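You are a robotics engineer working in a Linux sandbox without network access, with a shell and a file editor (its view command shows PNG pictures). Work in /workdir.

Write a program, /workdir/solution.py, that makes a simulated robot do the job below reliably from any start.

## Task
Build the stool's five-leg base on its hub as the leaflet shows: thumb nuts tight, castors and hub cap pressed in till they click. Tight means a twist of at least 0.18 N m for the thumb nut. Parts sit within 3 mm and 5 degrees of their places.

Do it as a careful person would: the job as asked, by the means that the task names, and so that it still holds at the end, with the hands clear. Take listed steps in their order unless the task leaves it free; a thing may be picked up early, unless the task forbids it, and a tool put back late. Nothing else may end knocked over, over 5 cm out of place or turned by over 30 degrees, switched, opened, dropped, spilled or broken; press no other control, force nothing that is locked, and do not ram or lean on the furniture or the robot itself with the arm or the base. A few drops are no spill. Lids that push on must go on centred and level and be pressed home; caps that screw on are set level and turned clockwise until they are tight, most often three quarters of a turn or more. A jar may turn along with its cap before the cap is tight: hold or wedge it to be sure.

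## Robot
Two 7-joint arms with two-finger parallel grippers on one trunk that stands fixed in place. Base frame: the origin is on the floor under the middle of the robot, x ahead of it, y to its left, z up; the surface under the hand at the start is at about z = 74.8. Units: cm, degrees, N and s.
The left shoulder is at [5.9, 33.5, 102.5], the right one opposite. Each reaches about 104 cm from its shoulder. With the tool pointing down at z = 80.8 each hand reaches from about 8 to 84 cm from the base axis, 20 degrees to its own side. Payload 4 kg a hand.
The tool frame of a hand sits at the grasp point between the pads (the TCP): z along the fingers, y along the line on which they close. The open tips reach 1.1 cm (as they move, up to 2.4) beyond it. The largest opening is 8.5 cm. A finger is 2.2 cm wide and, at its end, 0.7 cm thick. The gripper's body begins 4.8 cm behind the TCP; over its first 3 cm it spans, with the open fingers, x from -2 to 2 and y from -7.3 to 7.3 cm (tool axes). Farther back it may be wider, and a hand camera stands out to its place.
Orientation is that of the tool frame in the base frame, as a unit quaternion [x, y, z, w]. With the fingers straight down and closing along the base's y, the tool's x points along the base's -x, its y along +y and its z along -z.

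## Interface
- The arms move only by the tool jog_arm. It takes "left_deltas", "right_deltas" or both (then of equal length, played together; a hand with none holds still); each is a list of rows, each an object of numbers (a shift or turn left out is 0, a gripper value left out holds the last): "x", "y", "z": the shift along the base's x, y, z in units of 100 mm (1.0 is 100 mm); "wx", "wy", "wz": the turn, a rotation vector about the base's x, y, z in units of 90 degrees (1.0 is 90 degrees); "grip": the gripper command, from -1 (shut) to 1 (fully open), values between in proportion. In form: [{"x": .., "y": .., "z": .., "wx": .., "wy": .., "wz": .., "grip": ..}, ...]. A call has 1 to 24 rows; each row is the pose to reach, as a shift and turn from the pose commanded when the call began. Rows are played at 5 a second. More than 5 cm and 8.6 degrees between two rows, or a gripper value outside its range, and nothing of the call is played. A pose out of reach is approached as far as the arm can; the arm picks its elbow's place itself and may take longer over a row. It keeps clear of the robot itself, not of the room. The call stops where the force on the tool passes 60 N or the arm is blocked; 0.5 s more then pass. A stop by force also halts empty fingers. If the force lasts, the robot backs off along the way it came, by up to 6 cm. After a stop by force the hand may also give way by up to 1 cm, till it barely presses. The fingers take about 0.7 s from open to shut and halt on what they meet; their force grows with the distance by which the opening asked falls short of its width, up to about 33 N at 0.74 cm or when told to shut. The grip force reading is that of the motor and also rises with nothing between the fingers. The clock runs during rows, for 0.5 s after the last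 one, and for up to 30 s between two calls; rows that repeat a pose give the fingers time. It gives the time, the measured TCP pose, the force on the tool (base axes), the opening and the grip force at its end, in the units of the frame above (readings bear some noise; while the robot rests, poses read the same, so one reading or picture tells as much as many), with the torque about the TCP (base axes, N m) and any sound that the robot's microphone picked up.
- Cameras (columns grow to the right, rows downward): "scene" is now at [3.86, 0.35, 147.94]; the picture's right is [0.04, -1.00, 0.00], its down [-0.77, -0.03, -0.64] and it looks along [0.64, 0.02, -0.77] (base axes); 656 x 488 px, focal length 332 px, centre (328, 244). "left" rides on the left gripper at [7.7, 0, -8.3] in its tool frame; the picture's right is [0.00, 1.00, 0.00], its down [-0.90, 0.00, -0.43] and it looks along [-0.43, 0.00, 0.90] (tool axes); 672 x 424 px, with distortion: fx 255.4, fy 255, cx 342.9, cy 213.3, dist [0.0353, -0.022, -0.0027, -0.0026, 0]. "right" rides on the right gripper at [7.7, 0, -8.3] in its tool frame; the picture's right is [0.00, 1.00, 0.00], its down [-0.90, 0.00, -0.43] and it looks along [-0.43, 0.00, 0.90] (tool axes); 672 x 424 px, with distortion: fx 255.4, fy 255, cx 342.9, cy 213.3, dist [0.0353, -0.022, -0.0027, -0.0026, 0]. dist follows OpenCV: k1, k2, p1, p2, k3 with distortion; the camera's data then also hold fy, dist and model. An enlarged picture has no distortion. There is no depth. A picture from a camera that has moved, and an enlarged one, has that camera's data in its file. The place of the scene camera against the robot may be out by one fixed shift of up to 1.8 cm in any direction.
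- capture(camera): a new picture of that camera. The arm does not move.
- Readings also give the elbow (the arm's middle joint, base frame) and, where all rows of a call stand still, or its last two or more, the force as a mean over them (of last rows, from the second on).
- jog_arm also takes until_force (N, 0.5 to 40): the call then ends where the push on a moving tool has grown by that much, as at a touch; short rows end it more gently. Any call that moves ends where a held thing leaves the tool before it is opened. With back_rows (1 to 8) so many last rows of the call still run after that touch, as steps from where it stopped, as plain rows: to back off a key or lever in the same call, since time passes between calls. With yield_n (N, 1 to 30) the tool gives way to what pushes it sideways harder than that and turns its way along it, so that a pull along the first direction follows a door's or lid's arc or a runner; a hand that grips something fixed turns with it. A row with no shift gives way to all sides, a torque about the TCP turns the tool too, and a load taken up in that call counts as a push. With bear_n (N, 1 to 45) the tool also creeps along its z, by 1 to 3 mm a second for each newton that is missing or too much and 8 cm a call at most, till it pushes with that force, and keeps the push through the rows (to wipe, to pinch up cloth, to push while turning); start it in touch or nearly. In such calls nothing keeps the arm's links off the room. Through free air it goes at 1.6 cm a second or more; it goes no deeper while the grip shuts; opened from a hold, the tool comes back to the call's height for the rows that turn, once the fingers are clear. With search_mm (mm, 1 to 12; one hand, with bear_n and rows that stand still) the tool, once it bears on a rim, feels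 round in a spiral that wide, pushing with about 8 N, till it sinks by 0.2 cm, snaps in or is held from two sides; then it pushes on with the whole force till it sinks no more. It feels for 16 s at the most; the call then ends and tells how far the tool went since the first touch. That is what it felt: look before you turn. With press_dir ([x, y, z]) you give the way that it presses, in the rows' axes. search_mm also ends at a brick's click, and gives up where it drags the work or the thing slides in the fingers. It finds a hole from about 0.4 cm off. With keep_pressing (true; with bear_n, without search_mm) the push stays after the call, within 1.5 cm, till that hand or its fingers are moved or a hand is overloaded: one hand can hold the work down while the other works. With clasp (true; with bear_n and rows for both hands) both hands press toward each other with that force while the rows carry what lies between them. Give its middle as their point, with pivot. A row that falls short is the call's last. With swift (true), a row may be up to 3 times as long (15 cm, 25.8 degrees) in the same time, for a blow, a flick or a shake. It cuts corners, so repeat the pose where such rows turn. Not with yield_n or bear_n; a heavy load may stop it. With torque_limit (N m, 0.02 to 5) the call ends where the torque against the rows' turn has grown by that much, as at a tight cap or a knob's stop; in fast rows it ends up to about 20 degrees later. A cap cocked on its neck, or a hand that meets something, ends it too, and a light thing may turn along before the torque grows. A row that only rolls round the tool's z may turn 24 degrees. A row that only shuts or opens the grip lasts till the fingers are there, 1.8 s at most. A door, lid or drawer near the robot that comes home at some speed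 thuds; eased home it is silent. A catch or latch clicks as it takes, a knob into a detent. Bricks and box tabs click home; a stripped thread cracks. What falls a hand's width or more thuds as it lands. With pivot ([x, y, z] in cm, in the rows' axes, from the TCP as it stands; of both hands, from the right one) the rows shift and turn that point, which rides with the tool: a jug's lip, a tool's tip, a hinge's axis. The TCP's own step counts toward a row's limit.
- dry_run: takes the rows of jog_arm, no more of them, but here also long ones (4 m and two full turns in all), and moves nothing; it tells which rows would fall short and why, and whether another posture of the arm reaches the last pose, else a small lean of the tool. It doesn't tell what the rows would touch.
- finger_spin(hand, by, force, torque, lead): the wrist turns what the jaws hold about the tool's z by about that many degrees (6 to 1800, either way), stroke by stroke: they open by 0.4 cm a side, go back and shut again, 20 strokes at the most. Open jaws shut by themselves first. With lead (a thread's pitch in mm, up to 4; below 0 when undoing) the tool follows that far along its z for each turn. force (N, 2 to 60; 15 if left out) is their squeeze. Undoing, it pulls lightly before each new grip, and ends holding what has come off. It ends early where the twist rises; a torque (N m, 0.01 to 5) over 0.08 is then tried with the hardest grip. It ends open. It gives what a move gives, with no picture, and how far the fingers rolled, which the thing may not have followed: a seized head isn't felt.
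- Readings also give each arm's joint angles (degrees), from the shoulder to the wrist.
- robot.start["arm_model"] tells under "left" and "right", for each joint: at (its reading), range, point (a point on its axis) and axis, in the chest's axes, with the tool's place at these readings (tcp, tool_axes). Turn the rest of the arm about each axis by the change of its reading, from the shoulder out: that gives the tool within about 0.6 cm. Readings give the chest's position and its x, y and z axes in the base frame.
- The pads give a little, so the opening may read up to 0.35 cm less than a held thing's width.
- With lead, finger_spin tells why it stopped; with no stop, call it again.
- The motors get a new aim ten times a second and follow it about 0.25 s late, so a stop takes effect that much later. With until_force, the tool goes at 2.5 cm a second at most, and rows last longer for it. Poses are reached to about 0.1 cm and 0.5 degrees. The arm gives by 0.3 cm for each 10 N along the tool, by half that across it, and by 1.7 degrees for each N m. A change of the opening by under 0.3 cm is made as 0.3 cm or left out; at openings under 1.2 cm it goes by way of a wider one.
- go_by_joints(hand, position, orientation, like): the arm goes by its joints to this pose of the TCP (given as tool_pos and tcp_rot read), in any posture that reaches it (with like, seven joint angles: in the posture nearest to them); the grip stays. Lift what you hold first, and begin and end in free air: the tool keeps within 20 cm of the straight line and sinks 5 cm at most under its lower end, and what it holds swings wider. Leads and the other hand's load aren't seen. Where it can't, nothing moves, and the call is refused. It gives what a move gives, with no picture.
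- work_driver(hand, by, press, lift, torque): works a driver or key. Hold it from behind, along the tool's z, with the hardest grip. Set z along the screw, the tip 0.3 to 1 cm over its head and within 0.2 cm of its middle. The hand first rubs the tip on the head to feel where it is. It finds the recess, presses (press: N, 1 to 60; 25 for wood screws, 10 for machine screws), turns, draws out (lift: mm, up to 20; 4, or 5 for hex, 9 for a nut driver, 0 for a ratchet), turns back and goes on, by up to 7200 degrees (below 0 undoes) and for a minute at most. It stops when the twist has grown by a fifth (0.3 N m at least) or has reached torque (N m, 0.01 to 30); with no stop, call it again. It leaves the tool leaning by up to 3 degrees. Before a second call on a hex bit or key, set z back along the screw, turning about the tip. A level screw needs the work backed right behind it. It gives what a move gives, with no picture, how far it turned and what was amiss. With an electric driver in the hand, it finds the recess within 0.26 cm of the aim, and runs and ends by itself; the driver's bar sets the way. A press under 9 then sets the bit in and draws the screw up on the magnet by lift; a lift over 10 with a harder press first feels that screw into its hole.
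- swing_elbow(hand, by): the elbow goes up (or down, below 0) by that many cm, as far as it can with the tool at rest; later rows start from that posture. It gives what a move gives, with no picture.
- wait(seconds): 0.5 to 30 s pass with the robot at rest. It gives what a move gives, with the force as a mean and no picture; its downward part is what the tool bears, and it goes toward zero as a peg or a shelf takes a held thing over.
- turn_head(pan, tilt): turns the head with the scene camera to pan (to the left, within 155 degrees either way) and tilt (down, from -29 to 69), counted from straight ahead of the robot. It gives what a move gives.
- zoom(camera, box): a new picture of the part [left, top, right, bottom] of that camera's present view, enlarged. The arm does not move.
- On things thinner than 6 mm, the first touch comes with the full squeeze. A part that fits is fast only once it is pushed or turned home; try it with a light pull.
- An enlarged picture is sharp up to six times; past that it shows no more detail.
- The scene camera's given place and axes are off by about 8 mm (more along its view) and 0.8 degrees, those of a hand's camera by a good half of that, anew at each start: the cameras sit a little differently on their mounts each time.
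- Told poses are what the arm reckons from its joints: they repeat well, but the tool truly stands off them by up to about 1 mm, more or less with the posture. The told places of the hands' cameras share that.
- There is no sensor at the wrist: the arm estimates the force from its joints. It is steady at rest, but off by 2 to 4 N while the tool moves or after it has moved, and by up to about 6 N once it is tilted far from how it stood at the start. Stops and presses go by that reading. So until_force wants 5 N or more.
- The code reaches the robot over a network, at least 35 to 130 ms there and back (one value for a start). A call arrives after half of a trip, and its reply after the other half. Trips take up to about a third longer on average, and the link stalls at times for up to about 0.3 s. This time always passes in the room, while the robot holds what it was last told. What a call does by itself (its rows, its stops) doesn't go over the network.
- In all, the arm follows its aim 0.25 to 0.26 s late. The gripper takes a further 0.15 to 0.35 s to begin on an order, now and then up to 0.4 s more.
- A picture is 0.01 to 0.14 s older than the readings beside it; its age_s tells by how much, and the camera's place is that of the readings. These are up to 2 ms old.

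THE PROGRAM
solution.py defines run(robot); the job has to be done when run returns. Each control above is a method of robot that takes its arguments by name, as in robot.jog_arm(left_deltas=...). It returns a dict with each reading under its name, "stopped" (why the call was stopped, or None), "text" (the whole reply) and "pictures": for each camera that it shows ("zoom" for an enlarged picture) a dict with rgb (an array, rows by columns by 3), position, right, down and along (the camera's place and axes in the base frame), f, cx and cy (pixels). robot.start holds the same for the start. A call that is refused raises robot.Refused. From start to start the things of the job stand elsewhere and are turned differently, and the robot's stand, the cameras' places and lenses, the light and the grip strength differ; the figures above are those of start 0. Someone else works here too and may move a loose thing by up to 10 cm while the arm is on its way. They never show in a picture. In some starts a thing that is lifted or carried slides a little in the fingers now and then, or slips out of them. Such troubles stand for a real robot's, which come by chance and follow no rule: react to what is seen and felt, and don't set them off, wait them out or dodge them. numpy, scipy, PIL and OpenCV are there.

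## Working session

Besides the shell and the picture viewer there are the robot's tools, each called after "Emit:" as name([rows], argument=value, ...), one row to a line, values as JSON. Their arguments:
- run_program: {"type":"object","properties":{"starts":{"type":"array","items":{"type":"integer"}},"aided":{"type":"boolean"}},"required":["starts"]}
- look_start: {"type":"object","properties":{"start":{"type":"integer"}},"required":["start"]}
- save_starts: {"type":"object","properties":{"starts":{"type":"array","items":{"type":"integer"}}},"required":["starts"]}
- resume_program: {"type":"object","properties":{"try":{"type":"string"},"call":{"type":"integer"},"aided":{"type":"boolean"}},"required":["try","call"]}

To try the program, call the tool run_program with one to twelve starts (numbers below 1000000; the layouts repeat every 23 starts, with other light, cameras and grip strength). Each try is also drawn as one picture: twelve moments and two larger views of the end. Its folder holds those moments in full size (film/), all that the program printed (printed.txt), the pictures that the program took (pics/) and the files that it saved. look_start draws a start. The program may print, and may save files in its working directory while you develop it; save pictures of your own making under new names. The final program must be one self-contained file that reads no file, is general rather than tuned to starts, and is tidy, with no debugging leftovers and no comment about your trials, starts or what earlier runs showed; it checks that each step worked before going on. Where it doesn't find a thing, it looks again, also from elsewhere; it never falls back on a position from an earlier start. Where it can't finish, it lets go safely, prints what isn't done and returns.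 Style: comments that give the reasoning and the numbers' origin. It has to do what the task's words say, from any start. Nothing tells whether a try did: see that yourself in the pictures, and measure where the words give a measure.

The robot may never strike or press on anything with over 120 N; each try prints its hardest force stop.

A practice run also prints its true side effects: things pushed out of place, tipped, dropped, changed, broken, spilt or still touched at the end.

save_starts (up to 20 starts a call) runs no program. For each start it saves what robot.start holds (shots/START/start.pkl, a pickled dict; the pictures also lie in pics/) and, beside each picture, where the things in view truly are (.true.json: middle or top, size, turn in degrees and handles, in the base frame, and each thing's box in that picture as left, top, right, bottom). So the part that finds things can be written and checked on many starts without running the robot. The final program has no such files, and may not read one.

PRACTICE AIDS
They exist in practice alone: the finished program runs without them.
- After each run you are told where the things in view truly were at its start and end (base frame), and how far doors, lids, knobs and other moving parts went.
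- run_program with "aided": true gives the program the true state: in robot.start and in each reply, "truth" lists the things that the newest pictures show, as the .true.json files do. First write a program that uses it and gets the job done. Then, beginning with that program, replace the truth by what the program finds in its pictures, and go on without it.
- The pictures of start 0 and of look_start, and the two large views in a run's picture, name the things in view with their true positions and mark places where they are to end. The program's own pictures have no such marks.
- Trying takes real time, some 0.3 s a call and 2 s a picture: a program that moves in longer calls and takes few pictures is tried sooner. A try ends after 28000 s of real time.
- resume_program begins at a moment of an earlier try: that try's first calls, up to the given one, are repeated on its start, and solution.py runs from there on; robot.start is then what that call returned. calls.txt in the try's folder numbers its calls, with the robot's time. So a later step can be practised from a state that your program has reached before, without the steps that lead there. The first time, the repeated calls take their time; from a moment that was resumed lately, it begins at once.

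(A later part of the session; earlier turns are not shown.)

```bash
cd /workdir; cat dev/p00_head.py dev/p20_shapes.py dev/p50_robot.py
```

```text
"""Builds the five-leg base of a stool on its hub: legs, clamp ring, thumb nuts, castors, hub cap.

The cameras give no depth, so every thing is a small painted mesh that is fitted to the pictures. The head
finds what is on the table; the hand cameras, set right on the hub, then look at each part before it is
taken, while it hangs over its place, and after it has been let go. A planner chooses one move at a time
from what was last seen. A part that lies wrongly, that somebody has moved or that has slipped out of
the fingers is therefore no special case: it is stood up on the way, in the kit's rail or on the table.
"""

import collections
import contextlib
import copy
import functools
import itertools

import cv2
import numpy as np
from scipy import ndimage
from scipy.linalg import block_diag
from scipy.spatial.transform import Rotation


# ----------------------------------------------------------------------------------------------
# The things of the job. Their sizes were measured in enlarged pictures of the hand cameras.
# ----------------------------------------------------------------------------------------------

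FIFTHS = turn(EZ, 72.0 * np.arange(5))
HUB_HEIGHT = 3.6  # of the hub's disc over the table
STUD_CIRCLE, STUD_TOP, TUBE_TOP = 5.2, 3.7, 3.95  # a radius, and two heights over the disc
LEG_LENGTH, LEG_HEIGHT = 12.8, 2.4  # from hole to hole, and upright
RING_PLATE = 0.4  # its thickness
STEM_OFFSET, STEM_COLLAR, STEM_LENGTH = 1.7, 2.85, 1.92  # a castor's collar lies so far beside and under its axle
STEM_MIDDLE = np.array([-STEM_OFFSET, 0, -STEM_COLLAR - STEM_LENGTH / 2])
CAP_DEPTH = 0.64  # how deep the cap goes into the hub's tube
RAIL_TOP = 3.2  # of the kit's rail over the table
RAIL_HOLES = pose([(7.5 * k, 0, RAIL_TOP) for k in range(-2, 3)])


def stand_pieces():
    """The hub on its jig. The origin is on top of the disc, and x points to a stud."""
    floor = 1.2 - HUB_HEIGHT
    corner = [(15.78 + 3 * np.cos(a), 3 * np.sin(a), 0) for a in np.radians([-36, -18, 0, 18, 36])]
    hub = [(0, -0.4), (7.05, -0.4), (7.05, 0), (2.36, 0), (2.36, TUBE_TOP), (1.93, TUBE_TOP), (1.93, 0), (0, 0)]
    pieces = [lathe(hub, STEEL), prism(carried(FIFTHS, corner).reshape(-1, 3)[:, :2], -HUB_HEIGHT, floor, WOOD)]
    for at in FIFTHS:
        pieces += [rod(0.29, 0, STUD_TOP, STEEL, 10, at @ shift(STUD_CIRCLE)),
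                   block((14.9, 16.33), (-1.67, 1.67), (floor, 0), WOOD, at)]
        for side in (1, -1):
            pieces += [block((4.6, 6.58), (1.69 * side, 1.9 * side), (0, 0.97), STEEL, at),
                       block((14.9, 16.33), (1.4 * side, 1.73 * side), (0, 0.9), WOOD, at)]
    return pieces


def kit_pieces():
    """The kit's board, with a rail that has holes for castors, two bars for the ring, and pins for nuts."""
    pieces = [block((-18, 18), (-19.95, 3.3), (0, 0.8), WOOD), block((-16.5, 16.5), (-1.5, 1.5), (0.8, RAIL_TOP), WOOD)]
    pieces += [rod(0.6, 1, RAIL_TOP + 0.01, BLACK, 28, shift(*hole[:2, 3])) for hole in RAIL_HOLES]
    pieces += [block((x - 0.5, x + 0.5), (-19, -7), (0.8, 1.6), WOOD) for x in (-14, -6)]
    pins = [(1.6, -9), (7.7, -9), (13.8, -9), (1.6, -16), (7.7, -16)]
    return pieces + [rod(0.25, 0.8, 1.4, WOOD, 6, shift(x, y)) for x, y in pins]


def leaflet_pieces():
    """A card on a stand that leans back. Its face is cut into strips, so that the height map follows its slope."""
    side = [*np.linspace((0.15, 0), (26.5, 15.2), 17), (26.3, 15.5), (0, 18)]
    return [prism(side, -21.2, 21.2, PAPER, pose(rotation=np.array([EZ, EX, EY]).T))]


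def leg_pieces():
    """The origin is at the bottom of the small hole, x points to the tip, and the ribs are up."""
    end = [(1.6 * np.cos(a), 1.6 * np.sin(a)) for a in np.radians(np.linspace(90, 270, 13))]
    pockets = [[(1.62, 1.2), (1.62, -1.29), (2.96, -1.24)], [(1.88, 1.28), (3.27, -1.22), (4.58, 1.17)],
               [(3.57, -1.21), (6.18, -1.09), (4.92, 1.16)], [(5.25, 1.14), (6.55, -1.15), (7.8, 1.02)],
               [(6.95, -1.06), (9.38, -0.95), (8.2, 1.1)], [(8.63, 0.99), (9.85, -1.05), (11.0, 0.88)],
               [(10.32, -0.9), (11.38, -0.86), (11.38, 0.87)]]
    top = LEG_HEIGHT - 0.1, LEG_HEIGHT + 0.01
    return [prism(end + [(1.6, -1.6), (11.8, -1.14), (11.8, 1.14), (1.6, 1.6)], 0, LEG_HEIGHT, DARK),
            rod(1.35, 0, LEG_HEIGHT, DARK, 24, shift(LEG_LENGTH)),
            rod(0.345, -0.01, top[1], BLACK, 12), rod(0.575, *top, BLACK, 12, shift(LEG_LENGTH)),
            *(prism(pocket, *top, BLACK) for pocket in pockets)]


def ring_pieces():
    """The origin is under the middle, and x points to a hole. Open sheets leave the holes free."""
    t = RING_PLATE
    pieces = [lathe([(5.65, 0), (6.8, 0), (6.8, t), (5.65, t)], STEEL, 60),
              lathe([(4.75, t), (2.86, t), (2.86, 1.2), (2.45, 1.2), (2.45, 0), (4.75, 0)], STEEL, 40)]
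    for at in FIFTHS:
        pieces += [lathe([(0.95, t), (0.36, t), (0.36, 0), (0.95, 0)], STEEL, 16, at=at @ shift(STUD_CIRCLE)),
                   lathe([(5.7, t), (4.7, t)], STEEL, 6, (6, 66), at),
                   lathe([(4.7, 0), (5.7, 0)], STEEL, 6, (6, 66), at)]
    return pieces


def nut_pieces():
    """The origin is under the brass sleeve. The ten shallow lobes of the knob are replaced by their mean radius."""
    profile = [(0, 0), (0.68, 0), (0.68, 1.19), (1.325, 1.19), (1.325, 2.4), (0, 2.4)]
    return [lathe(profile, [BRASS, BRASS, RED, RED, RED], 44)]


def castor_pieces():
    """The origin is in the middle of the twin wheel, y along its axle; the stem points down, at x < 0."""
    axle = turn(EX, -90)
    half = [(1.77, 0.46), (2.0, 0.46), (2.0, 1.9), (1.92, 2.08), (1.74, 2.16), (1.475, 2.16), (0, 2.2)]
    paints = [GREY] * 5 + [DARK]
    tip = -STEM_COLLAR - STEM_LENGTH
    stem = [(0, tip), (0.445, tip), (0.545, tip + 0.12), (0.545, -STEM_COLLAR), (0.83, -STEM_COLLAR),
            (0.83, -2.56), (0.83, 0.04), (0, 0.04)]
    hood = [(2.05, -2.07), (2.3, -2.07), (2.3, 2.07), (2.05, 2.07), (2.05, -2.07)]
    return [lathe([(r, -y) for r, y in half[::-1]] + half, paints[::-1] + [DARK] + paints, 28, at=axle),
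            lathe(hood, DARK, 14, (5.7, 174.3), axle),
            lathe(stem, [STEEL] * 5 + [DARK] * 2, 16, at=shift(-STEM_OFFSET))]


def cap_pieces():
    """The origin is under the plug."""
    profile = [(0, 0), (1.85, 0), (1.85, 0.87), (2.35, 0.87), (2.35, 1.65), (2.15, 1.8), (0, 1.8)]
    return [lathe(profile, BLUE, 32)]


def finger_joint(opening):
    """A finger swings on a link of 5.715 cm: where that link ends (y, z in the tool frame), and its angle."""
    angle = np.arcsin(opening / 11.43 - 0.094)
    return np.array([1.27 + 5.715 * np.sin(angle), 5.715 * np.cos(angle) - 7.72]), angle


def fingertip(opening):
    """How far the fingers reach beyond the TCP: as the task says, 1.1 cm when open and 2.4 when shut."""
    return finger_joint(opening)[0][1] + 4.45


def finger_pieces(opening):
    """Both fingers with their links, drawn in the plane in which they swing, and the palm between them."""
    joint, angle = finger_joint(opening)
    pad, tip = opening / 2, fingertip(opening)
    outer = joint + (1.79, -0.65)
    knuckle = np.array([3.06, -8.37]) + 3.17 * np.array([np.sin(angle + 0.99), np.cos(angle + 0.99)])

    def link(a, b, half):
        along = unit(b - a) * half
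        across = np.array([-along[1], along[0]])
        return [a - along - across, b + along - across, b + along + across, a - along + across]

    plates = [([(pad, tip - 3.75), (pad + 0.75, tip - 3.75), (pad + 0.75, tip), (pad, tip)], 1.1),
              ([joint + (-0.6, -0.5), outer + (0.5, -0.5), outer + (0.5, 0.5), (pad + 1.5, tip - 2.3),
                (pad + 0.75, tip - 1.7), (pad + 0.2, tip - 3.75)], 1.35),
              (link(np.array([1.27, -7.72]), joint, 0.55), 1.95),
              (link(knuckle, outer, 0.55), 1.35), (link(np.array([3.06, -8.37]), knuckle, 0.6), 1.35)]
    plane = pose(rotation=np.array([EY, EZ, EX]).T)
    return [prism(outline, -half, half, GRIPPER, turn(EZ, side) @ plane)
            for outline, half in plates for side in (0, 180)] + [block((-2, 2), (-3, 3), (-6.2, -4.8), GRIPPER)]


def body_pieces():
    """The gripper's body, the hand camera on its bracket, and the wrist."""
    return [block((-2, 2), (-3.8, 3.8), (-9, -6.2), GRIPPER), rod(3.9, -14.5, -8, GRIPPER, 12),
            block((3, 9.6), (-2.4, 2.4), (-12.5, -8.6), GRIPPER), rod(4.6, -33, -14.5, GRIPPER, 12),
            block((3, 8.5), (-4.8, 4.8), (-19, -14), GRIPPER)]


@functools.lru_cache(None)
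def gripper_shape(opening):
    return Shape(finger_pieces(opening) + body_pieces())


# ----------------------------------------------------------------------------------------------
# The arms
# ----------------------------------------------------------------------------------------------

# From the task's text: the left shoulder, the hand camera in the tool frame, and the arm's give in cm per N.
SHOULDER = np.array([5.9, 33.5, 102.5])
HAND_CAMERA, HAND_CAMERA_WAY = np.array([7.7, 0, -8.3]), np.array([-0.43, 0, 0.9])
GIVE = 0.03
UPPER_ARM, FOREARM, HAND = 42.1, 31.4, 31.0  # from the arm's model; the hand runs from the wrist to the TCP
# Beside the table and out of the head's view of it; the joint angles follow from the arm's model, with the elbow up.
PARKING, PARKED_JOINTS = np.array([30, 73, 99, 0, 0, 0, -10.0]), [-59, 24, 0, 87, 0, 69, 69]
HOVER = 8.0  # this far back along the fingers, the hand camera has the grasp point in the middle of its picture
CLEARANCE = 2.0  # a part is carried so far over everything, since it may slide down in the fingers by 1.5 cm
CATCHING, UNCATCHING = ("snap", "click"), ("pop",)  # the sounds of a push fit

Posture = collections.namedtuple("Posture", "stretch bend twist roll azimuth room reach slant")


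class Setback(Exception):
    """A step went otherwise than planned."""


def tool_pose(coordinates):
    """The tool's pose from seven numbers: position, lean from upright (a rotation vector), the camera's heading."""
    coordinates = np.asarray(coordinates, float)
    return nudge(coordinates[..., :6]) @ turn(EZ, coordinates[..., 6]) @ turn(EX, 180)


def tool_coordinates(T):
    """The inverse of tool_pose."""
    lean = swing(-EZ, T[:3, 2])
    return np.array([*T[:3, 3], *step_of(lean)[3:], heading((inverse(lean) @ T)[:3, 0])])


def lean_of(T):
    return angle_between(T[..., :3, 2], -EZ)


def in_steps(corners, length, degrees=7.5):
    """Tool poses along straight lines through these coordinates, the first left out, at most so far apart.

    The robot allows 5 cm and 8.6 degrees between two rows.
    """
    steps = []
    for a, b in zip(corners, corners[1:]):
        turning = np.linalg.norm((b - a)[3:6]) + abs((b - a)[6])
        count = int(max(np.linalg.norm((b - a)[:3]) / length, turning / degrees)) + 1
        steps.extend(np.linspace(a, b, count + 1)[1:])
    return tool_pose(steps)


def as_rows(start, poses):
    """Tool poses as the robot wants them: from the start, in units of 10 cm and 90 degrees."""
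    shifts = (poses[:, :3, 3] - start[:3, 3]) / 10
    turns = step_of(poses @ inverse(start))[:, 3:] / 90
    return [dict(zip(("x", "y", "z", "wx", "wy", "wz"), map(float, row))) for row in np.hstack([shifts, turns])]


@functools.lru_cache(None)
def gripper_points(closed, opened):
    """Points on the fingers, as they stand at both openings, and points on the rest of the hand."""
    def thinned(pieces, spacing):
        shape = Shape(pieces, spacing)
        # The pads' corners come first, so that they are among those kept.
        points = np.vstack([*pieces[0][0], *pieces[1][0], shape.corners, shape.edge_points])
        return points[np.unique(np.round(points / spacing), axis=0, return_index=True)[1]]

    fingers = np.vstack([thinned(finger_pieces(opening), 0.7) for opening in {closed, opened}])
    return fingers, thinned(body_pieces(), 2.0)


def headroom(heights, T, closed, opened, margin):
    """How far the gripper stays above the map at tool poses T, with the margin to the sides."""
    fingers, body = gripper_points(round(closed, 1), round(opened, 1))
    # The body's mesh is rough, so it gets more room.
    return -np.maximum(heights.rise(carried(T, fingers), margin).max(-1),
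                       heights.rise(carried(T, body), 1.0).max(-1) + 0.6)


def headroom_from_hover(heights, T, closed, opened, margin):
    """The same for the whole way between hovering and T."""
    return np.min([headroom(heights, T @ shift(z=-back), closed, opened, margin) for back in (0, HOVER / 2, HOVER)], 0)


class Link:
    """Passes calls to the robot and keeps its newest readings."""

    def __init__(self, robot):
        self.robot, self.readings = robot, robot.start
        self.sounds = set()  # those that were heard and haven't been asked about yet

    def call(self, control, **arguments):
        try:
            reply = getattr(self.robot, control)(**arguments)
        except self.robot.Refused as refusal:
            raise Setback(f"{control} was refused: {refusal}") from refusal
        if "left_tool_pos" in reply:
            self.readings = reply
        self.sounds.update(sound for sound in CATCHING + UNCATCHING if sound in str(reply.get("heard", "")))
        return reply

    def has_heard(self, sounds):
        """Whether one of these sounds was heard since the last time that they were asked about."""
        heard = self.sounds.intersection(sounds)
        self.sounds -= heard
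        return bool(heard)

    def picture(self, camera, boxes, **known):
        """A whole picture, and enlarged parts of it. boxes(picture) gives their corners in pixels."""
        picture = Picture(camera, self.call("capture", camera=camera.name)["pictures"][camera.name], **known)
        size = np.array(picture.tiles[0][1].shape[1::-1], float)
        for low, high in boxes(picture):
            # A zoom keeps the picture's proportions, and shows no more detail beyond six times.
            half = size / 2 * np.clip(np.max((high - low) / size), 1 / 6, 0.9)
            middle = np.clip((low + high) / 2, half, size - half)
            reply = self.call("zoom", camera=camera.name, box=[*map(float, middle - half), *map(float, middle + half)])
            picture.add(reply["pictures"]["zoom"])
        return picture


class Arm:
    def __init__(self, link, name, bearing):
        self.link, self.name, self.camera = link, name, Camera(name)
        self.side = 1 if name == "left" else -1
        self.shoulder = SHOULDER * (1, self.side, 1)
        self.gripping = False
        self.hold = np.eye(4)  # the tool's pose in the frame of the part that it holds
        self.offset = np.zeros(3)  # makes the told places of the two arms agree
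        # If the work lies to this arm's side, it parks that much farther round.
        farther = max(0, self.side * bearing)
        self.parking = (pose(self.shoulder) @ turn(EZ, self.side * farther) @ pose(-self.shoulder)
                        @ tool_pose(PARKING * (1, self.side, 1, 1, 1, 1, self.side)))
        self.parked_joints = [PARKED_JOINTS[0] - farther, *PARKED_JOINTS[1:]]

    def reading(self, what):
        return self.link.readings[f"{self.name}_{what}"]

    @property
    def tool(self):
        return pose(self.reading("tool_pos") + self.offset, Rotation.from_quat(self.reading("tcp_rot")).as_matrix())

    @property
    def opening(self):
        return self.reading("grip_width")

    @property
    def holds_something(self):
        return self.gripping and self.opening > 0.9  # the thinnest thing that is gripped is a nut's sleeve, 1.36 cm

    def posture(self, T):
        """How the arm would stand for these tool poses, with its elbow up and, as it likes it, a little outward.

        Bend, twist and roll are the angles of the wrist's joints; the stretch runs from the shoulder to the wrist.
        """
        x, z = T[..., :3, 0], T[..., :3, 2]
        line = T[..., :3, 3] - HAND * z - self.shoulder
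        stretch, along = np.linalg.norm(line, axis=-1, keepdims=True), unit(line)
        up = unit(EZ - along * along[..., 2:])
        foot = (UPPER_ARM ** 2 - FOREARM ** 2 + stretch ** 2) / (2 * stretch)
        aside = unit(up + 0.15 * self.side * np.cross(up, along))
        elbow = foot * along + np.sqrt(np.maximum(UPPER_ARM ** 2 - foot ** 2, 1)) * aside
        forearm = line - elbow
        hinge = unit(np.cross(forearm, z))
        roll = np.degrees(np.arctan2(np.sum(x * hinge, -1), np.sum(x * np.cross(z, hinge), -1)))
        twist = angle_between(hinge, np.cross(elbow, forearm))
        # The wrist's room is its distance from the line between the shoulders.
        wrist = line + self.shoulder
        room = np.hypot(wrist[..., 0] - SHOULDER[0], np.maximum(np.abs(wrist[..., 1]) - SHOULDER[1], 0))
        # The upper arm's slant is counted from upright, toward the wrist.
        level = line * (1, 1, 0)
        slant = 90 - angle_between(elbow, level)
        return Posture(stretch[..., 0], angle_between(forearm, z), twist, roll, heading(line), room, level, slant)

    def strain(self, T):
        """A cost that grows toward the ends of the joints' ranges, and is infinite beyond them."""
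        p = self.posture(T)
        # Each entry: a value, where it begins to be awkward, and where it ends. The hard ends keep a little
        # inside the arm's model: elbow 2 to 145 degrees, wrist bend 117, last joint 175. With the upper arm
        # upright the first and third joints are in line, and wind up against each other.
        ranges = [(p.stretch, 66, 72.3), (-p.stretch, -33, -25.3), (p.bend, 95, 112), (p.twist, 60, 140),
                  (np.abs(p.roll), 110, 150), (-p.room, -17, -9), (-p.slant, -18, -4)]
        shares = np.array([np.maximum(0, (value - easy) / (end - easy)) for value, easy, end in ranges])
        return np.where(shares.max(0) > 1, np.inf, (shares ** 2).sum(0) + np.maximum(0, 25 - p.bend) / 25)

    def route(self, start, target, heights, load=np.zeros((0, 3)), roll=None):
        """The corners of a way that lifts the gripper and its load just enough to clear everything."""
        a, b = tool_coordinates(start), tool_coordinates(target)
        # The last joint can't pass its stop, so the hand may have to turn the long way round.
        now, then = self.posture(start), self.posture(target)
        expected = then.roll - (now.roll if roll is None else roll) + wrapped(then.azimuth - now.azimuth)
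        b[6] = a[6] + expected + wrapped(b[6] - a[6] - expected)
        count = int(max(np.linalg.norm((b - a)[:3]) / 2.5, np.linalg.norm((b - a)[3:]) / 7)) + 1
        line = np.linspace(a, b, count + 1)
        if count > 1:
            # The wrist goes round the shoulder, not over it; 42 cm out the upper arm slants by about 20 degrees.
            reach = self.posture(tool_pose(line)).reach
            radius = np.linalg.norm(reach, axis=1)
            least = np.linspace(*np.minimum(radius[[0, -1]], 42), count + 1)
            line[:, :3] += unit(reach) * np.maximum(0, least - radius)[:, None]
            points = carried(tool_pose(line), np.vstack([*gripper_points(4.0, 8.5), load]))
            rise = heights.rise(points, 1.6)
            # The wall is no thing to go over. Any loose thing that isn't on the map is under 6 cm high.
            rise = np.maximum(np.where(rise < 50, rise, 0) + CLEARANCE, heights.table_height + 6 - points[..., 2])
            need = ndimage.maximum_filter1d(line[:, 2] + rise.max(1), 3)
            # The way rises once and sinks once.
            arch = np.minimum(np.maximum.accumulate(need), np.maximum.accumulate(need[::-1])[::-1])
            line[:, 2] = np.maximum(line[:, 2], arch)
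        corners = np.vstack([a, line, b])
        return corners[np.append(True, np.abs(np.diff(corners, axis=0)).max(1) > 0)]

    @property
    def roll(self):
        """The last joint's angle, counted as in a posture."""
        return -self.side * self.reading("joint angles")[6]

    def jog(self, rows, **options):
        reply = self.link.call("jog_arm", **{f"{self.name}_deltas": rows}, **options)
        if "left the tool" in (reply["stopped"] or ""):
            self.gripping = False
            raise Setback("a part slipped out of the fingers")
        return reply

    def play(self, poses, **options):
        """Moves through the poses, and tells whether that went to the end."""
        start = self.tool
        # 23 rows turn by less than half a turn, so that their rotation vectors don't jump.
        for part in np.array_split(poses, (len(poses) + 22) // 23):
            if self.jog(as_rows(start, part), **options)["stopped"]:
                return False
            start = part[-1]
        return True

    def is_at(self, target, length, degrees):
        return bool(are_near(self.tool, target, length, degrees))

    def move(self, target, step=1.5, **options):
        """Goes straight to a pose nearby, and tells whether it got there."""
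        a, b = tool_coordinates(self.tool), tool_coordinates(target)
        b[6] = a[6] + wrapped(b[6] - a[6])
        return self.play(in_steps([a, b], step, 5), **options) and self.is_at(target, 0.5, 3)

    def feel_to(self, target, force=8):
        """The same, but gently, stopping at anything that is in the way."""
        # The force reading wanders while the arm moves, so one stop doesn't prove an obstacle.
        return self.move(target, 0.35, until_force=force) or self.move(target, 0.2, until_force=7)

    def feel_exactly_to(self, target):
        """A second move takes out what the first one has left over."""
        return self.feel_to(target) and (self.is_at(target, 0.025, 0.2) or self.move(target))

    def travel(self, target, heights, load=np.zeros((0, 3))):
        """Goes to a pose over everything on the map. The load is a held part's points in the tool frame."""
        corners = self.route(self.tool, target, heights, load, self.roll)
        if len(corners) > 1 and not (self.play(in_steps(corners, 3.0)) and self.is_at(target, 0.7, 3)):
            raise Setback(f"the {self.name} arm fell short of a pose")

    def can_follow(self, targets, heights):
        """Asks the robot whether it would reach these poses one after the other."""
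        corners = [tool_coordinates(self.tool)]
        for k, target in enumerate(targets):
            route = self.route(targets[k - 1] if k else self.tool, target, heights, roll=None if k else self.roll)
            route[:, 6] += 360 * np.round((corners[-1][6] - route[0, 6]) / 360)
            # A dry run takes long rows, but few: six to a route show which way the hand turns.
            corners.extend(route[np.unique(np.linspace(0, len(route) - 1, 7).round().astype(int))[1:]])
        rows = as_rows(self.tool, tool_pose(corners[1:]))
        return not any("short" in key for key in self.link.call("dry_run", **{f"{self.name}_deltas": rows}))

    def push(self, force, **options):
        """Presses down, and then takes the push off again. A search times itself; a plain push lasts 1.4 s."""
        self.jog([{}] * (1 if options else 7), bear_n=force, press_dir=[0, 0, -1], **options)
        self.jog([{"z": GIVE * float(np.clip(self.reading("force")[2], 0, force)) / 10}])

    def grip(self, opening):
        """Sets the fingers' opening; 0 is the hardest grip."""
        self.gripping = opening == 0
        self.jog([{"grip": float(min(opening / 4.25 - 1, 1))}])

    def look(self, scene, point, radius):
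        """A picture from where the hand is, with what lies within the radius of the point enlarged."""
        def boxes(picture):
            middle = picture.pixels(picture.slopes(point))
            half = picture.tiles[0][0]["f"] * radius / np.linalg.norm(point - picture.eye)
            return [(middle - half, middle + half)]

        gripper = gripper_shape(round(self.opening, 1)), self.tool
        picture = self.link.picture(self.camera, boxes, offset=self.offset, gripper=gripper)
        picture.set_balance(scene)
        return picture

    def viewpoints(self, point, distance, heights):
        """Tool poses in reach and in free air from which the camera looks at the point, with their strains."""
        ways = turn(EZ, np.arange(0.0, 360, 45))[:, :3, 0]
        leans = np.vstack([np.zeros(3), 20 * ways, 35 * ways])
        poses = tool_pose([[*point, *lean, yaw] for lean in leans for yaw in range(0, 360, 30)])
        poses = poses @ pose(-HAND_CAMERA - distance * HAND_CAMERA_WAY)
        strain = self.strain(poses) + lean_of(poses) / 40
        good = np.isfinite(strain) & (headroom(heights, poses, 8.5, 8.5, 1.6) > 3)
        return poses[good], strain[good]

    @property
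    def is_wound_up(self):
        """Whether the shoulder has flipped over or the elbow is far aside, which the planner doesn't count on."""
        first, second, third = self.reading("joint angles")[:3]
        return abs(first) > 125 or second < 0 or abs(third) > 90

    def raise_elbow(self, tolerance):
        """The elbow drifts aside as the arm works, which uses up the last joint's range."""
        if abs(wrapped(self.roll - self.posture(self.tool).roll)) > tolerance:
            self.link.call("swing_elbow", hand=self.name, by=15)

    def park(self, heights):
        """Takes the hand out of the way, and leaves the arm in the posture that the planner counts on."""
        if self.is_at(self.parking, 1, 5) and not self.is_wound_up:
            return
        try:
            self.travel(self.parking, heights)
        except Setback:
            self.move(shift(z=max(0, heights.table_height + 30 - self.tool[2, 3])) @ self.tool)
        if self.is_wound_up or not self.is_at(self.parking, 1, 5):
            self.link.call("go_by_joints", hand=self.name, like=self.parked_joints,
                           position=(self.parking[:3, 3] - self.offset).tolist(),
                           orientation=Rotation.from_matrix(self.parking[:3, :3]).as_quat().tolist())
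        else:
            self.raise_elbow(8)
```

```bash
cd /workdir; sed -n 1,300p dev/p70_job.py
```

```text
# ----------------------------------------------------------------------------------------------
# The job
# ----------------------------------------------------------------------------------------------

# How far above its place a part first meets its counterpart, and how far above it a light push leaves it:
# a nut on the first thread, a castor or the cap on its catch.
ENTRY = {LEG: STUD_TOP, RING: TUBE_TOP - LEG_HEIGHT, NUT: STUD_TOP - LEG_HEIGHT - RING_PLATE,
         CASTOR: STEM_LENGTH, CAP: CAP_DEPTH}
SHORT_OF_HOME = {LEG: 0.3, RING: 0.3, NUT: 0.74, CASTOR: 0.55, CAP: 0.25}
PUSHES = {CASTOR: (24, 30), CAP: (15, 22, 30)}  # N; the task says that push fits take up to 30
TWIST = 0.26  # N m: the task's 0.18, and a margin for the error of the wrist's reading
TOLERANCE = 0.3, 5  # cm and degrees, from the task's text


def entry(kind, spot):
    """How far above a spot a part first meets something."""
    return ENTRY[kind] if spot.base else 0


def shows_at(scene, pictures, thing, T):
    """Whether the pictures together confirm that a thing is at a pose."""
    shown, length = np.sum([edge_evidence(scene, picture, thing, T) for picture in pictures], 0)
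    return shown > SHOWN * length


def felt_hold(tool, hold, goal):
    """How a castor sits in the fingers, if its stem has gone part way into its hole and jammed there.

    Whatever the hand had to go aside for that is put down to a turn about the line between the pads.
    """
    believed = carried(tool @ inverse(hold), STEM_MIDDLE)
    miss = carried(goal, STEM_MIDDLE) - believed
    if not 0 < -miss[2] < STEM_LENGTH - 0.5:
        return hold
    way = np.cross(tool[:3, 1], believed - tool[:3, 3])[:2]
    return hold @ turn(EY, -np.degrees(miss[:2] @ way / (way @ way)))


class Job:
    def __init__(self, robot):
        bearing = float(robot.start["head pan, tilt"][0])  # the head starts out looking at the work
        self.link, self.scene, self.head = Link(robot), Scene(bearing), Camera("scene")
        self.arms = [Arm(self.link, "left", bearing), Arm(self.link, "right", bearing)]
        self.planner = Planner(self.scene, self.arms)
        self.last_look = None  # the number of the hand's newest picture, if nothing has been moved since
        self.studied = []  # places that were studied since the last move
        self.setbacks = 0  # since a part was last seated
        self.sought = None  # how many things were known after the robot last looked everywhere

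    def use(self, arm):
        """Only one arm is over the table at a time, and it starts afresh if it has wound itself up."""
        for other in self.arms:
            if other is not arm or other.is_wound_up:
                other.park(self.planner.heights())

    def arm_for(self, point):
        """The nearer one of the arms that take part."""
        return min(self.planner.arms, key=lambda arm: np.linalg.norm(point - arm.shoulder))

    # Looking round

    def head_picture(self):
        """A picture of the whole table with the arms out of the way, enlarged in six parts."""
        scene = self.scene

        def boxes(picture):
            picture.set_balance(scene)
            scene.find_table(picture)
            picture.set_balance(scene)
            corners = picture.pixels(picture.slopes(np.column_stack([scene.table, np.full(4, scene.table_height)])))
            low, high = np.maximum(corners.min(0), 0), np.minimum(corners.max(0), picture.tiles[0][1].shape[1::-1])
            size = (high - low) / (3, 2)
            return [(low + size * k - 4, low + size * (k + np.ones(2)) + 4) for k in np.ndindex(3, 2)]

        self.use(None)
        return self.link.picture(self.head, boxes)

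    def read_table(self, picture):
        """Finds the fixtures first, as their wood helps to balance the colours for the parts."""
        self.scene.search(picture, FIXTURES, self.scene.middle, 70)
        picture.set_balance(self.scene)
        self.scene.refresh(picture, self.scene.middle, 65)

    def view(self, arm, point, distance, radius, side=None):
        """A picture of a point, from as nearly this side of it as is easy, or None if it can't be seen."""
        self.use(arm)
        heights = self.planner.heights()
        poses, cost = arm.viewpoints(point, distance, heights)
        if not len(poses):
            return None
        ways = unit(carried(poses, HAND_CAMERA) - point)
        if side is not None:
            hidden = heights.rise(point + np.arange(5.0, distance)[:, None, None] * ways).max(0) > 0
            cost += angle_between(ways, side) / 12 + 3 * hidden
        arm.travel(poses[np.argmin(cost)], heights)
        return arm.look(self.scene, point, radius)

    def look_everywhere(self):
        """With the head, and then with the hands from close by for as long as a part is missing."""
        self.read_table(self.head_picture())
        hub = self.scene.hub
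        # Each look covers 15 cm round its point, so points 19 cm apart leave no gaps.
        points = carried(pose(hub) @ turn(EZ, self.scene.facing), square(7, 19).reshape(-1, 3))
        points = points[self.scene.within_table(points) > 0]
        for point in sorted(points, key=lambda p: (self.arm_for(p).side, np.linalg.norm(p - hub))):
            if self.scene.missing(PARTS):
                picture = self.view(self.arm_for(point), point, 28, 15)
                if picture:
                    self.scene.refresh(picture, point, 13)
        self.sought = len(self.scene.things)

    def views_of_hub(self, arm):
        """Six pictures of the hub, from two distances, with the hand turned and leaning as differently as it can."""
        hub, heights, views = self.scene.hub, self.planner.heights(), []
        for distance in (29, 22) * 3:
            poses, cost = arm.viewpoints(hub, distance, heights)
            if views:
                cost -= np.min([angle_between(poses[:, :3, 0], T[:3, 0]) / 60
                                + angle_between(poses[:, :3, 2], T[:3, 2]) / 25 for T in views], 0)
            views += [poses[np.argmin(cost)]] if len(poses) else []
        self.use(arm)
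        pictures = []
        for T in sorted(views, key=lambda T: arm.posture(T).roll):
            self.attempt(arm.travel, T, heights)  # if the arm falls short, a view from there serves as well
            pictures.append(arm.look(self.scene, hub, 9))
        return pictures

    def calibrate(self, arm, first):
        """Finds where the hand's camera truly sits: only from its true place do all views of the hub agree.

        The first arm also fixes where the hub is, and the second how far its own reckoning is off from that.
        """
        scene, stand, pictures = self.scene, self.scene.stand, self.views_of_hub(arm)
        if first:
            # By the task's figures the head's camera may be 3 cm out, and a hand's by 0.7 cm and 0.7 degrees.
            T = fit(scene, pictures, stand, stand.pose, leeway(2, (0, 0, 2)), (4, 4, 3, 2, 1.5), count=200)
            self.move_hub(T)
            for picture in pictures:
                picture.set_balance(scene)
        T = fit(scene, pictures, stand, stand.pose, leeway(1, (0, 0, 1)) if first else leeway(0.2, 0),
                (2, 2, 1.5, 1, 0.7, 0.5, 0.3, 0.2, 0.15, 0.1, 0.1), leeway(0.7, 0.7), 500)
        if not shows_at(scene, pictures, stand, T):
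            arm.camera.mount = np.eye(4)
            raise Setback(f"the {arm.name} camera's pictures of the hub don't agree")
        if first:
            self.move_hub(T)
        else:
            arm.offset += (stand.pose - T)[:3, 3]

    def move_hub(self, T):
        """Corrects the hub's pose. What the head saw along with it is off by the same shift, but hardly turned."""
        scene = self.scene
        way = T[:3, 3] - scene.hub
        for thing in scene.things:
            thing.pose = T if thing.kind is STAND else pose(way) @ thing.pose
        scene.table, scene.table_height = scene.table + way[:2], scene.table_height + way[2]

    def measure(self, kit):
        """Castors will be stood in the kit's rail, so that has to be known as well as the hub."""
        arm, halves = self.arm_for(kit.centre), (kit.pose @ RAIL_HOLES[[1, 3]])[:, :3, 3]
        pictures = list(filter(None, (self.view(arm, half, 26, 15) for half in halves)))
        if pictures:
            spread = leeway((1, 1, 0), (0, 0, 1))
            kit.pose = fit(self.scene, pictures, kit, kit.pose, spread, (2, 1.4, 1, 0.7, 0.4, 0.25, 0.15), count=600)
            if not shows_at(self.scene, pictures, kit, kit.pose):
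                raise Setback("the kit isn't where the head saw it")

    def get_ready(self, pan):
        """Finds the things on the table, with the head turned this way, and sets all three cameras right."""
        scene = self.scene
        scene.things.clear()
        self.head.mount = np.eye(4)
        self.link.call("turn_head", pan=float(pan), tilt=50)
        picture = self.head_picture()
        self.read_table(picture)
        if not scene.all(STAND):
            raise Setback("the hub isn't to be seen")
        stand, seen_at = scene.stand, scene.hub
        # An arm that can hardly get a look at the hub takes no part. The nearer arm goes first.
        arms = [arm for arm in self.arms if len(arm.viewpoints(scene.hub, 29, self.planner.heights())[0]) > 5]
        if not arms:
            raise Setback("the hub is out of reach")
        self.planner.arms = sorted(arms, key=lambda arm: np.linalg.norm(scene.hub - arm.shoulder))
        for arm in self.planner.arms:
            self.calibrate(arm, arm is self.planner.arms[0])
        # With the hub known, the head's camera can be set right too, and its picture read again.
        self.head.mount = inverse(picture.told) @ pose(scene.hub - seen_at) @ picture.told
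        fit(scene, [picture], stand, stand.pose, leeway(0, 0), (2, 1.4, 1, 0.7, 0.5, 0.3, 0.2), leeway(1, 0.7), 500)
        scene.things[:] = [stand]
        scene.find_table(picture)
        self.read_table(picture)
        for kit in scene.all(KIT):
            self.measure(kit)

    # Moving a part

    def inspect(self, move):
        """Brings the hand to hover before a part and looks at it from there, since it may have been moved."""
        arm, thing = move.arm, move.thing
        self.use(arm)
        if not self.is_feasible(move):
            return
        if abs(arm.opening - move.width - move.spare) > 0.3:
            arm.grip(move.width + move.spare)
        if not self.attempt(arm.travel, move.pick @ shift(z=-HOVER), self.planner.heights()):
            self.planner.shunned.append((arm, move.pick))
            return
        picture = arm.look(self.scene, thing.centre, thing.kind.shape.radius + 2)
        self.last_look = picture.number
        self.scene.refresh(picture, thing.centre, 13)
        found = self.found_again(thing)
        if found and found.known:
            found.seen_in = self.last_look  # it may be hidden from here, but nothing speaks against it
        if found and not self.is_confirmed(found):
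            if self.was_studied(found):
                self.planner.shunned.append((arm, move.pick))
            self.study(arm, found)

    def found_again(self, thing):
        """The loose thing that stands for this one after a new look, or None."""
        distances = {other: np.linalg.norm(other.centre - thing.centre) for other in self.scene.loose(thing.kind)}
        return min((other for other in distances if distances[other] < 12), key=distances.get, default=None)

    def study(self, arm, thing):
        """Looks at a part from above and from both ends of its y axis, which for a castor is its axle."""
        self.studied.append(thing.centre)
        thing.known, radius = False, thing.kind.shape.radius + 2
        pictures = [self.view(arm, thing.centre, 21, radius, EZ)]
        if pictures[0]:
            self.scene.refresh(pictures[0], thing.centre, 13)
            thing = self.found_again(thing)
        if not (pictures[0] and thing):
            return
        for side in carried(turn(EZ, heading(thing.pose[:3, 1])) @ turn(EY, [55.0, -55]), EZ):
            with contextlib.suppress(Setback):  # if a view is out of reach, the others have to do
                pictures.append(self.view(arm, thing.centre, 21, radius, side))
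        pictures = [picture for picture in pictures if picture and self.scene.in_view(picture, thing) > 0.3]
        if pictures:
            self.scene.cross_check(pictures, thing)

    def study_one_of(self, things):
        """Studies the first of these that may yet be known better, and tells whether there was one."""
        thing = next((thing for thing in things if not (thing.known or self.was_studied(thing))), None)
        if thing:
            self.study(self.arm_for(thing.centre), thing)
        return thing is not None

    def was_studied(self, thing):
        return any(np.linalg.norm(place - thing.centre) < 3 for place in self.studied)

    def is_feasible(self, move):
        """Whether the robot agrees that the arm can make a move. If not, the pose that is to blame is shunned."""
        goal = move.spot.pose @ move.hold
        move.arm.raise_elbow(15)
        if move.arm.can_follow([move.pick, goal], self.planner.heights(move.thing)):
            return True
        reaches = move.arm.can_follow([move.pick], self.planner.heights(move.thing))
        self.planner.shunned += 2 * [(move.arm, goal if reaches else move.pick)]
        return False

    def is_confirmed(self, thing):
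        """Whether the hand's last look showed a part well enough to take it."""
        # Only a castor that lies on a wheel's face or stands in the rail is sure to be read rightly from one side.
        plain = thing.kind is not CASTOR or abs(thing.pose[2, 1]) > 0.7 or self.planner.hole_of(thing)
        return thing.seen_in == self.last_look and (thing.known or (plain and thing.trust > SURE))

    def reach_for(self, move):
        """Puts the open fingers round a part, and tells whether it lies between them as planned."""
        arm, thing = move.arm, move.thing
        if abs(arm.opening - move.width - move.spare) > 0.15:
            arm.grip(move.width + move.spare)
        arm.move(move.pick @ shift(z=-HOVER + 0.5))
        if not arm.feel_exactly_to(move.pick):
            return False
        # Somebody may have moved it even now.
        picture = arm.look(self.scene, thing.centre, thing.kind.shape.radius + 1)
        return self.scene.in_view(picture, thing) < 0.3 or self.sits_at(picture, thing, thing.pose, 0.6, 12)

    def take(self, move):
        """Grips a part and tells whether that worked; if not, the hand is back where it hovered."""
        arm = move.arm
        if self.reach_for(move):
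            arm.grip(0)
            # The fingers stop at the part's width, give or take the pads' 0.3 cm, only if they have it as planned.
            if abs(arm.opening - move.width) < 0.3:
                return True
            arm.grip(move.width + move.spare)
        arm.move(move.pick @ shift(z=-HOVER))
        return False

    def lift(self, arm, height):
        """Pulls lightly on what the hand holds, and tells whether it came along."""
        return arm.feel_to(shift(z=height) @ arm.tool, 11)

    def find_in_hand(self, arm, thing, picture):
        """Where the picture shows the held part."""
        scene, kind, tool, believed = self.scene, thing.kind, arm.tool, thing.pose
        # The pads fix the part along their line. It can slide between them, most easily downward, and turn
```

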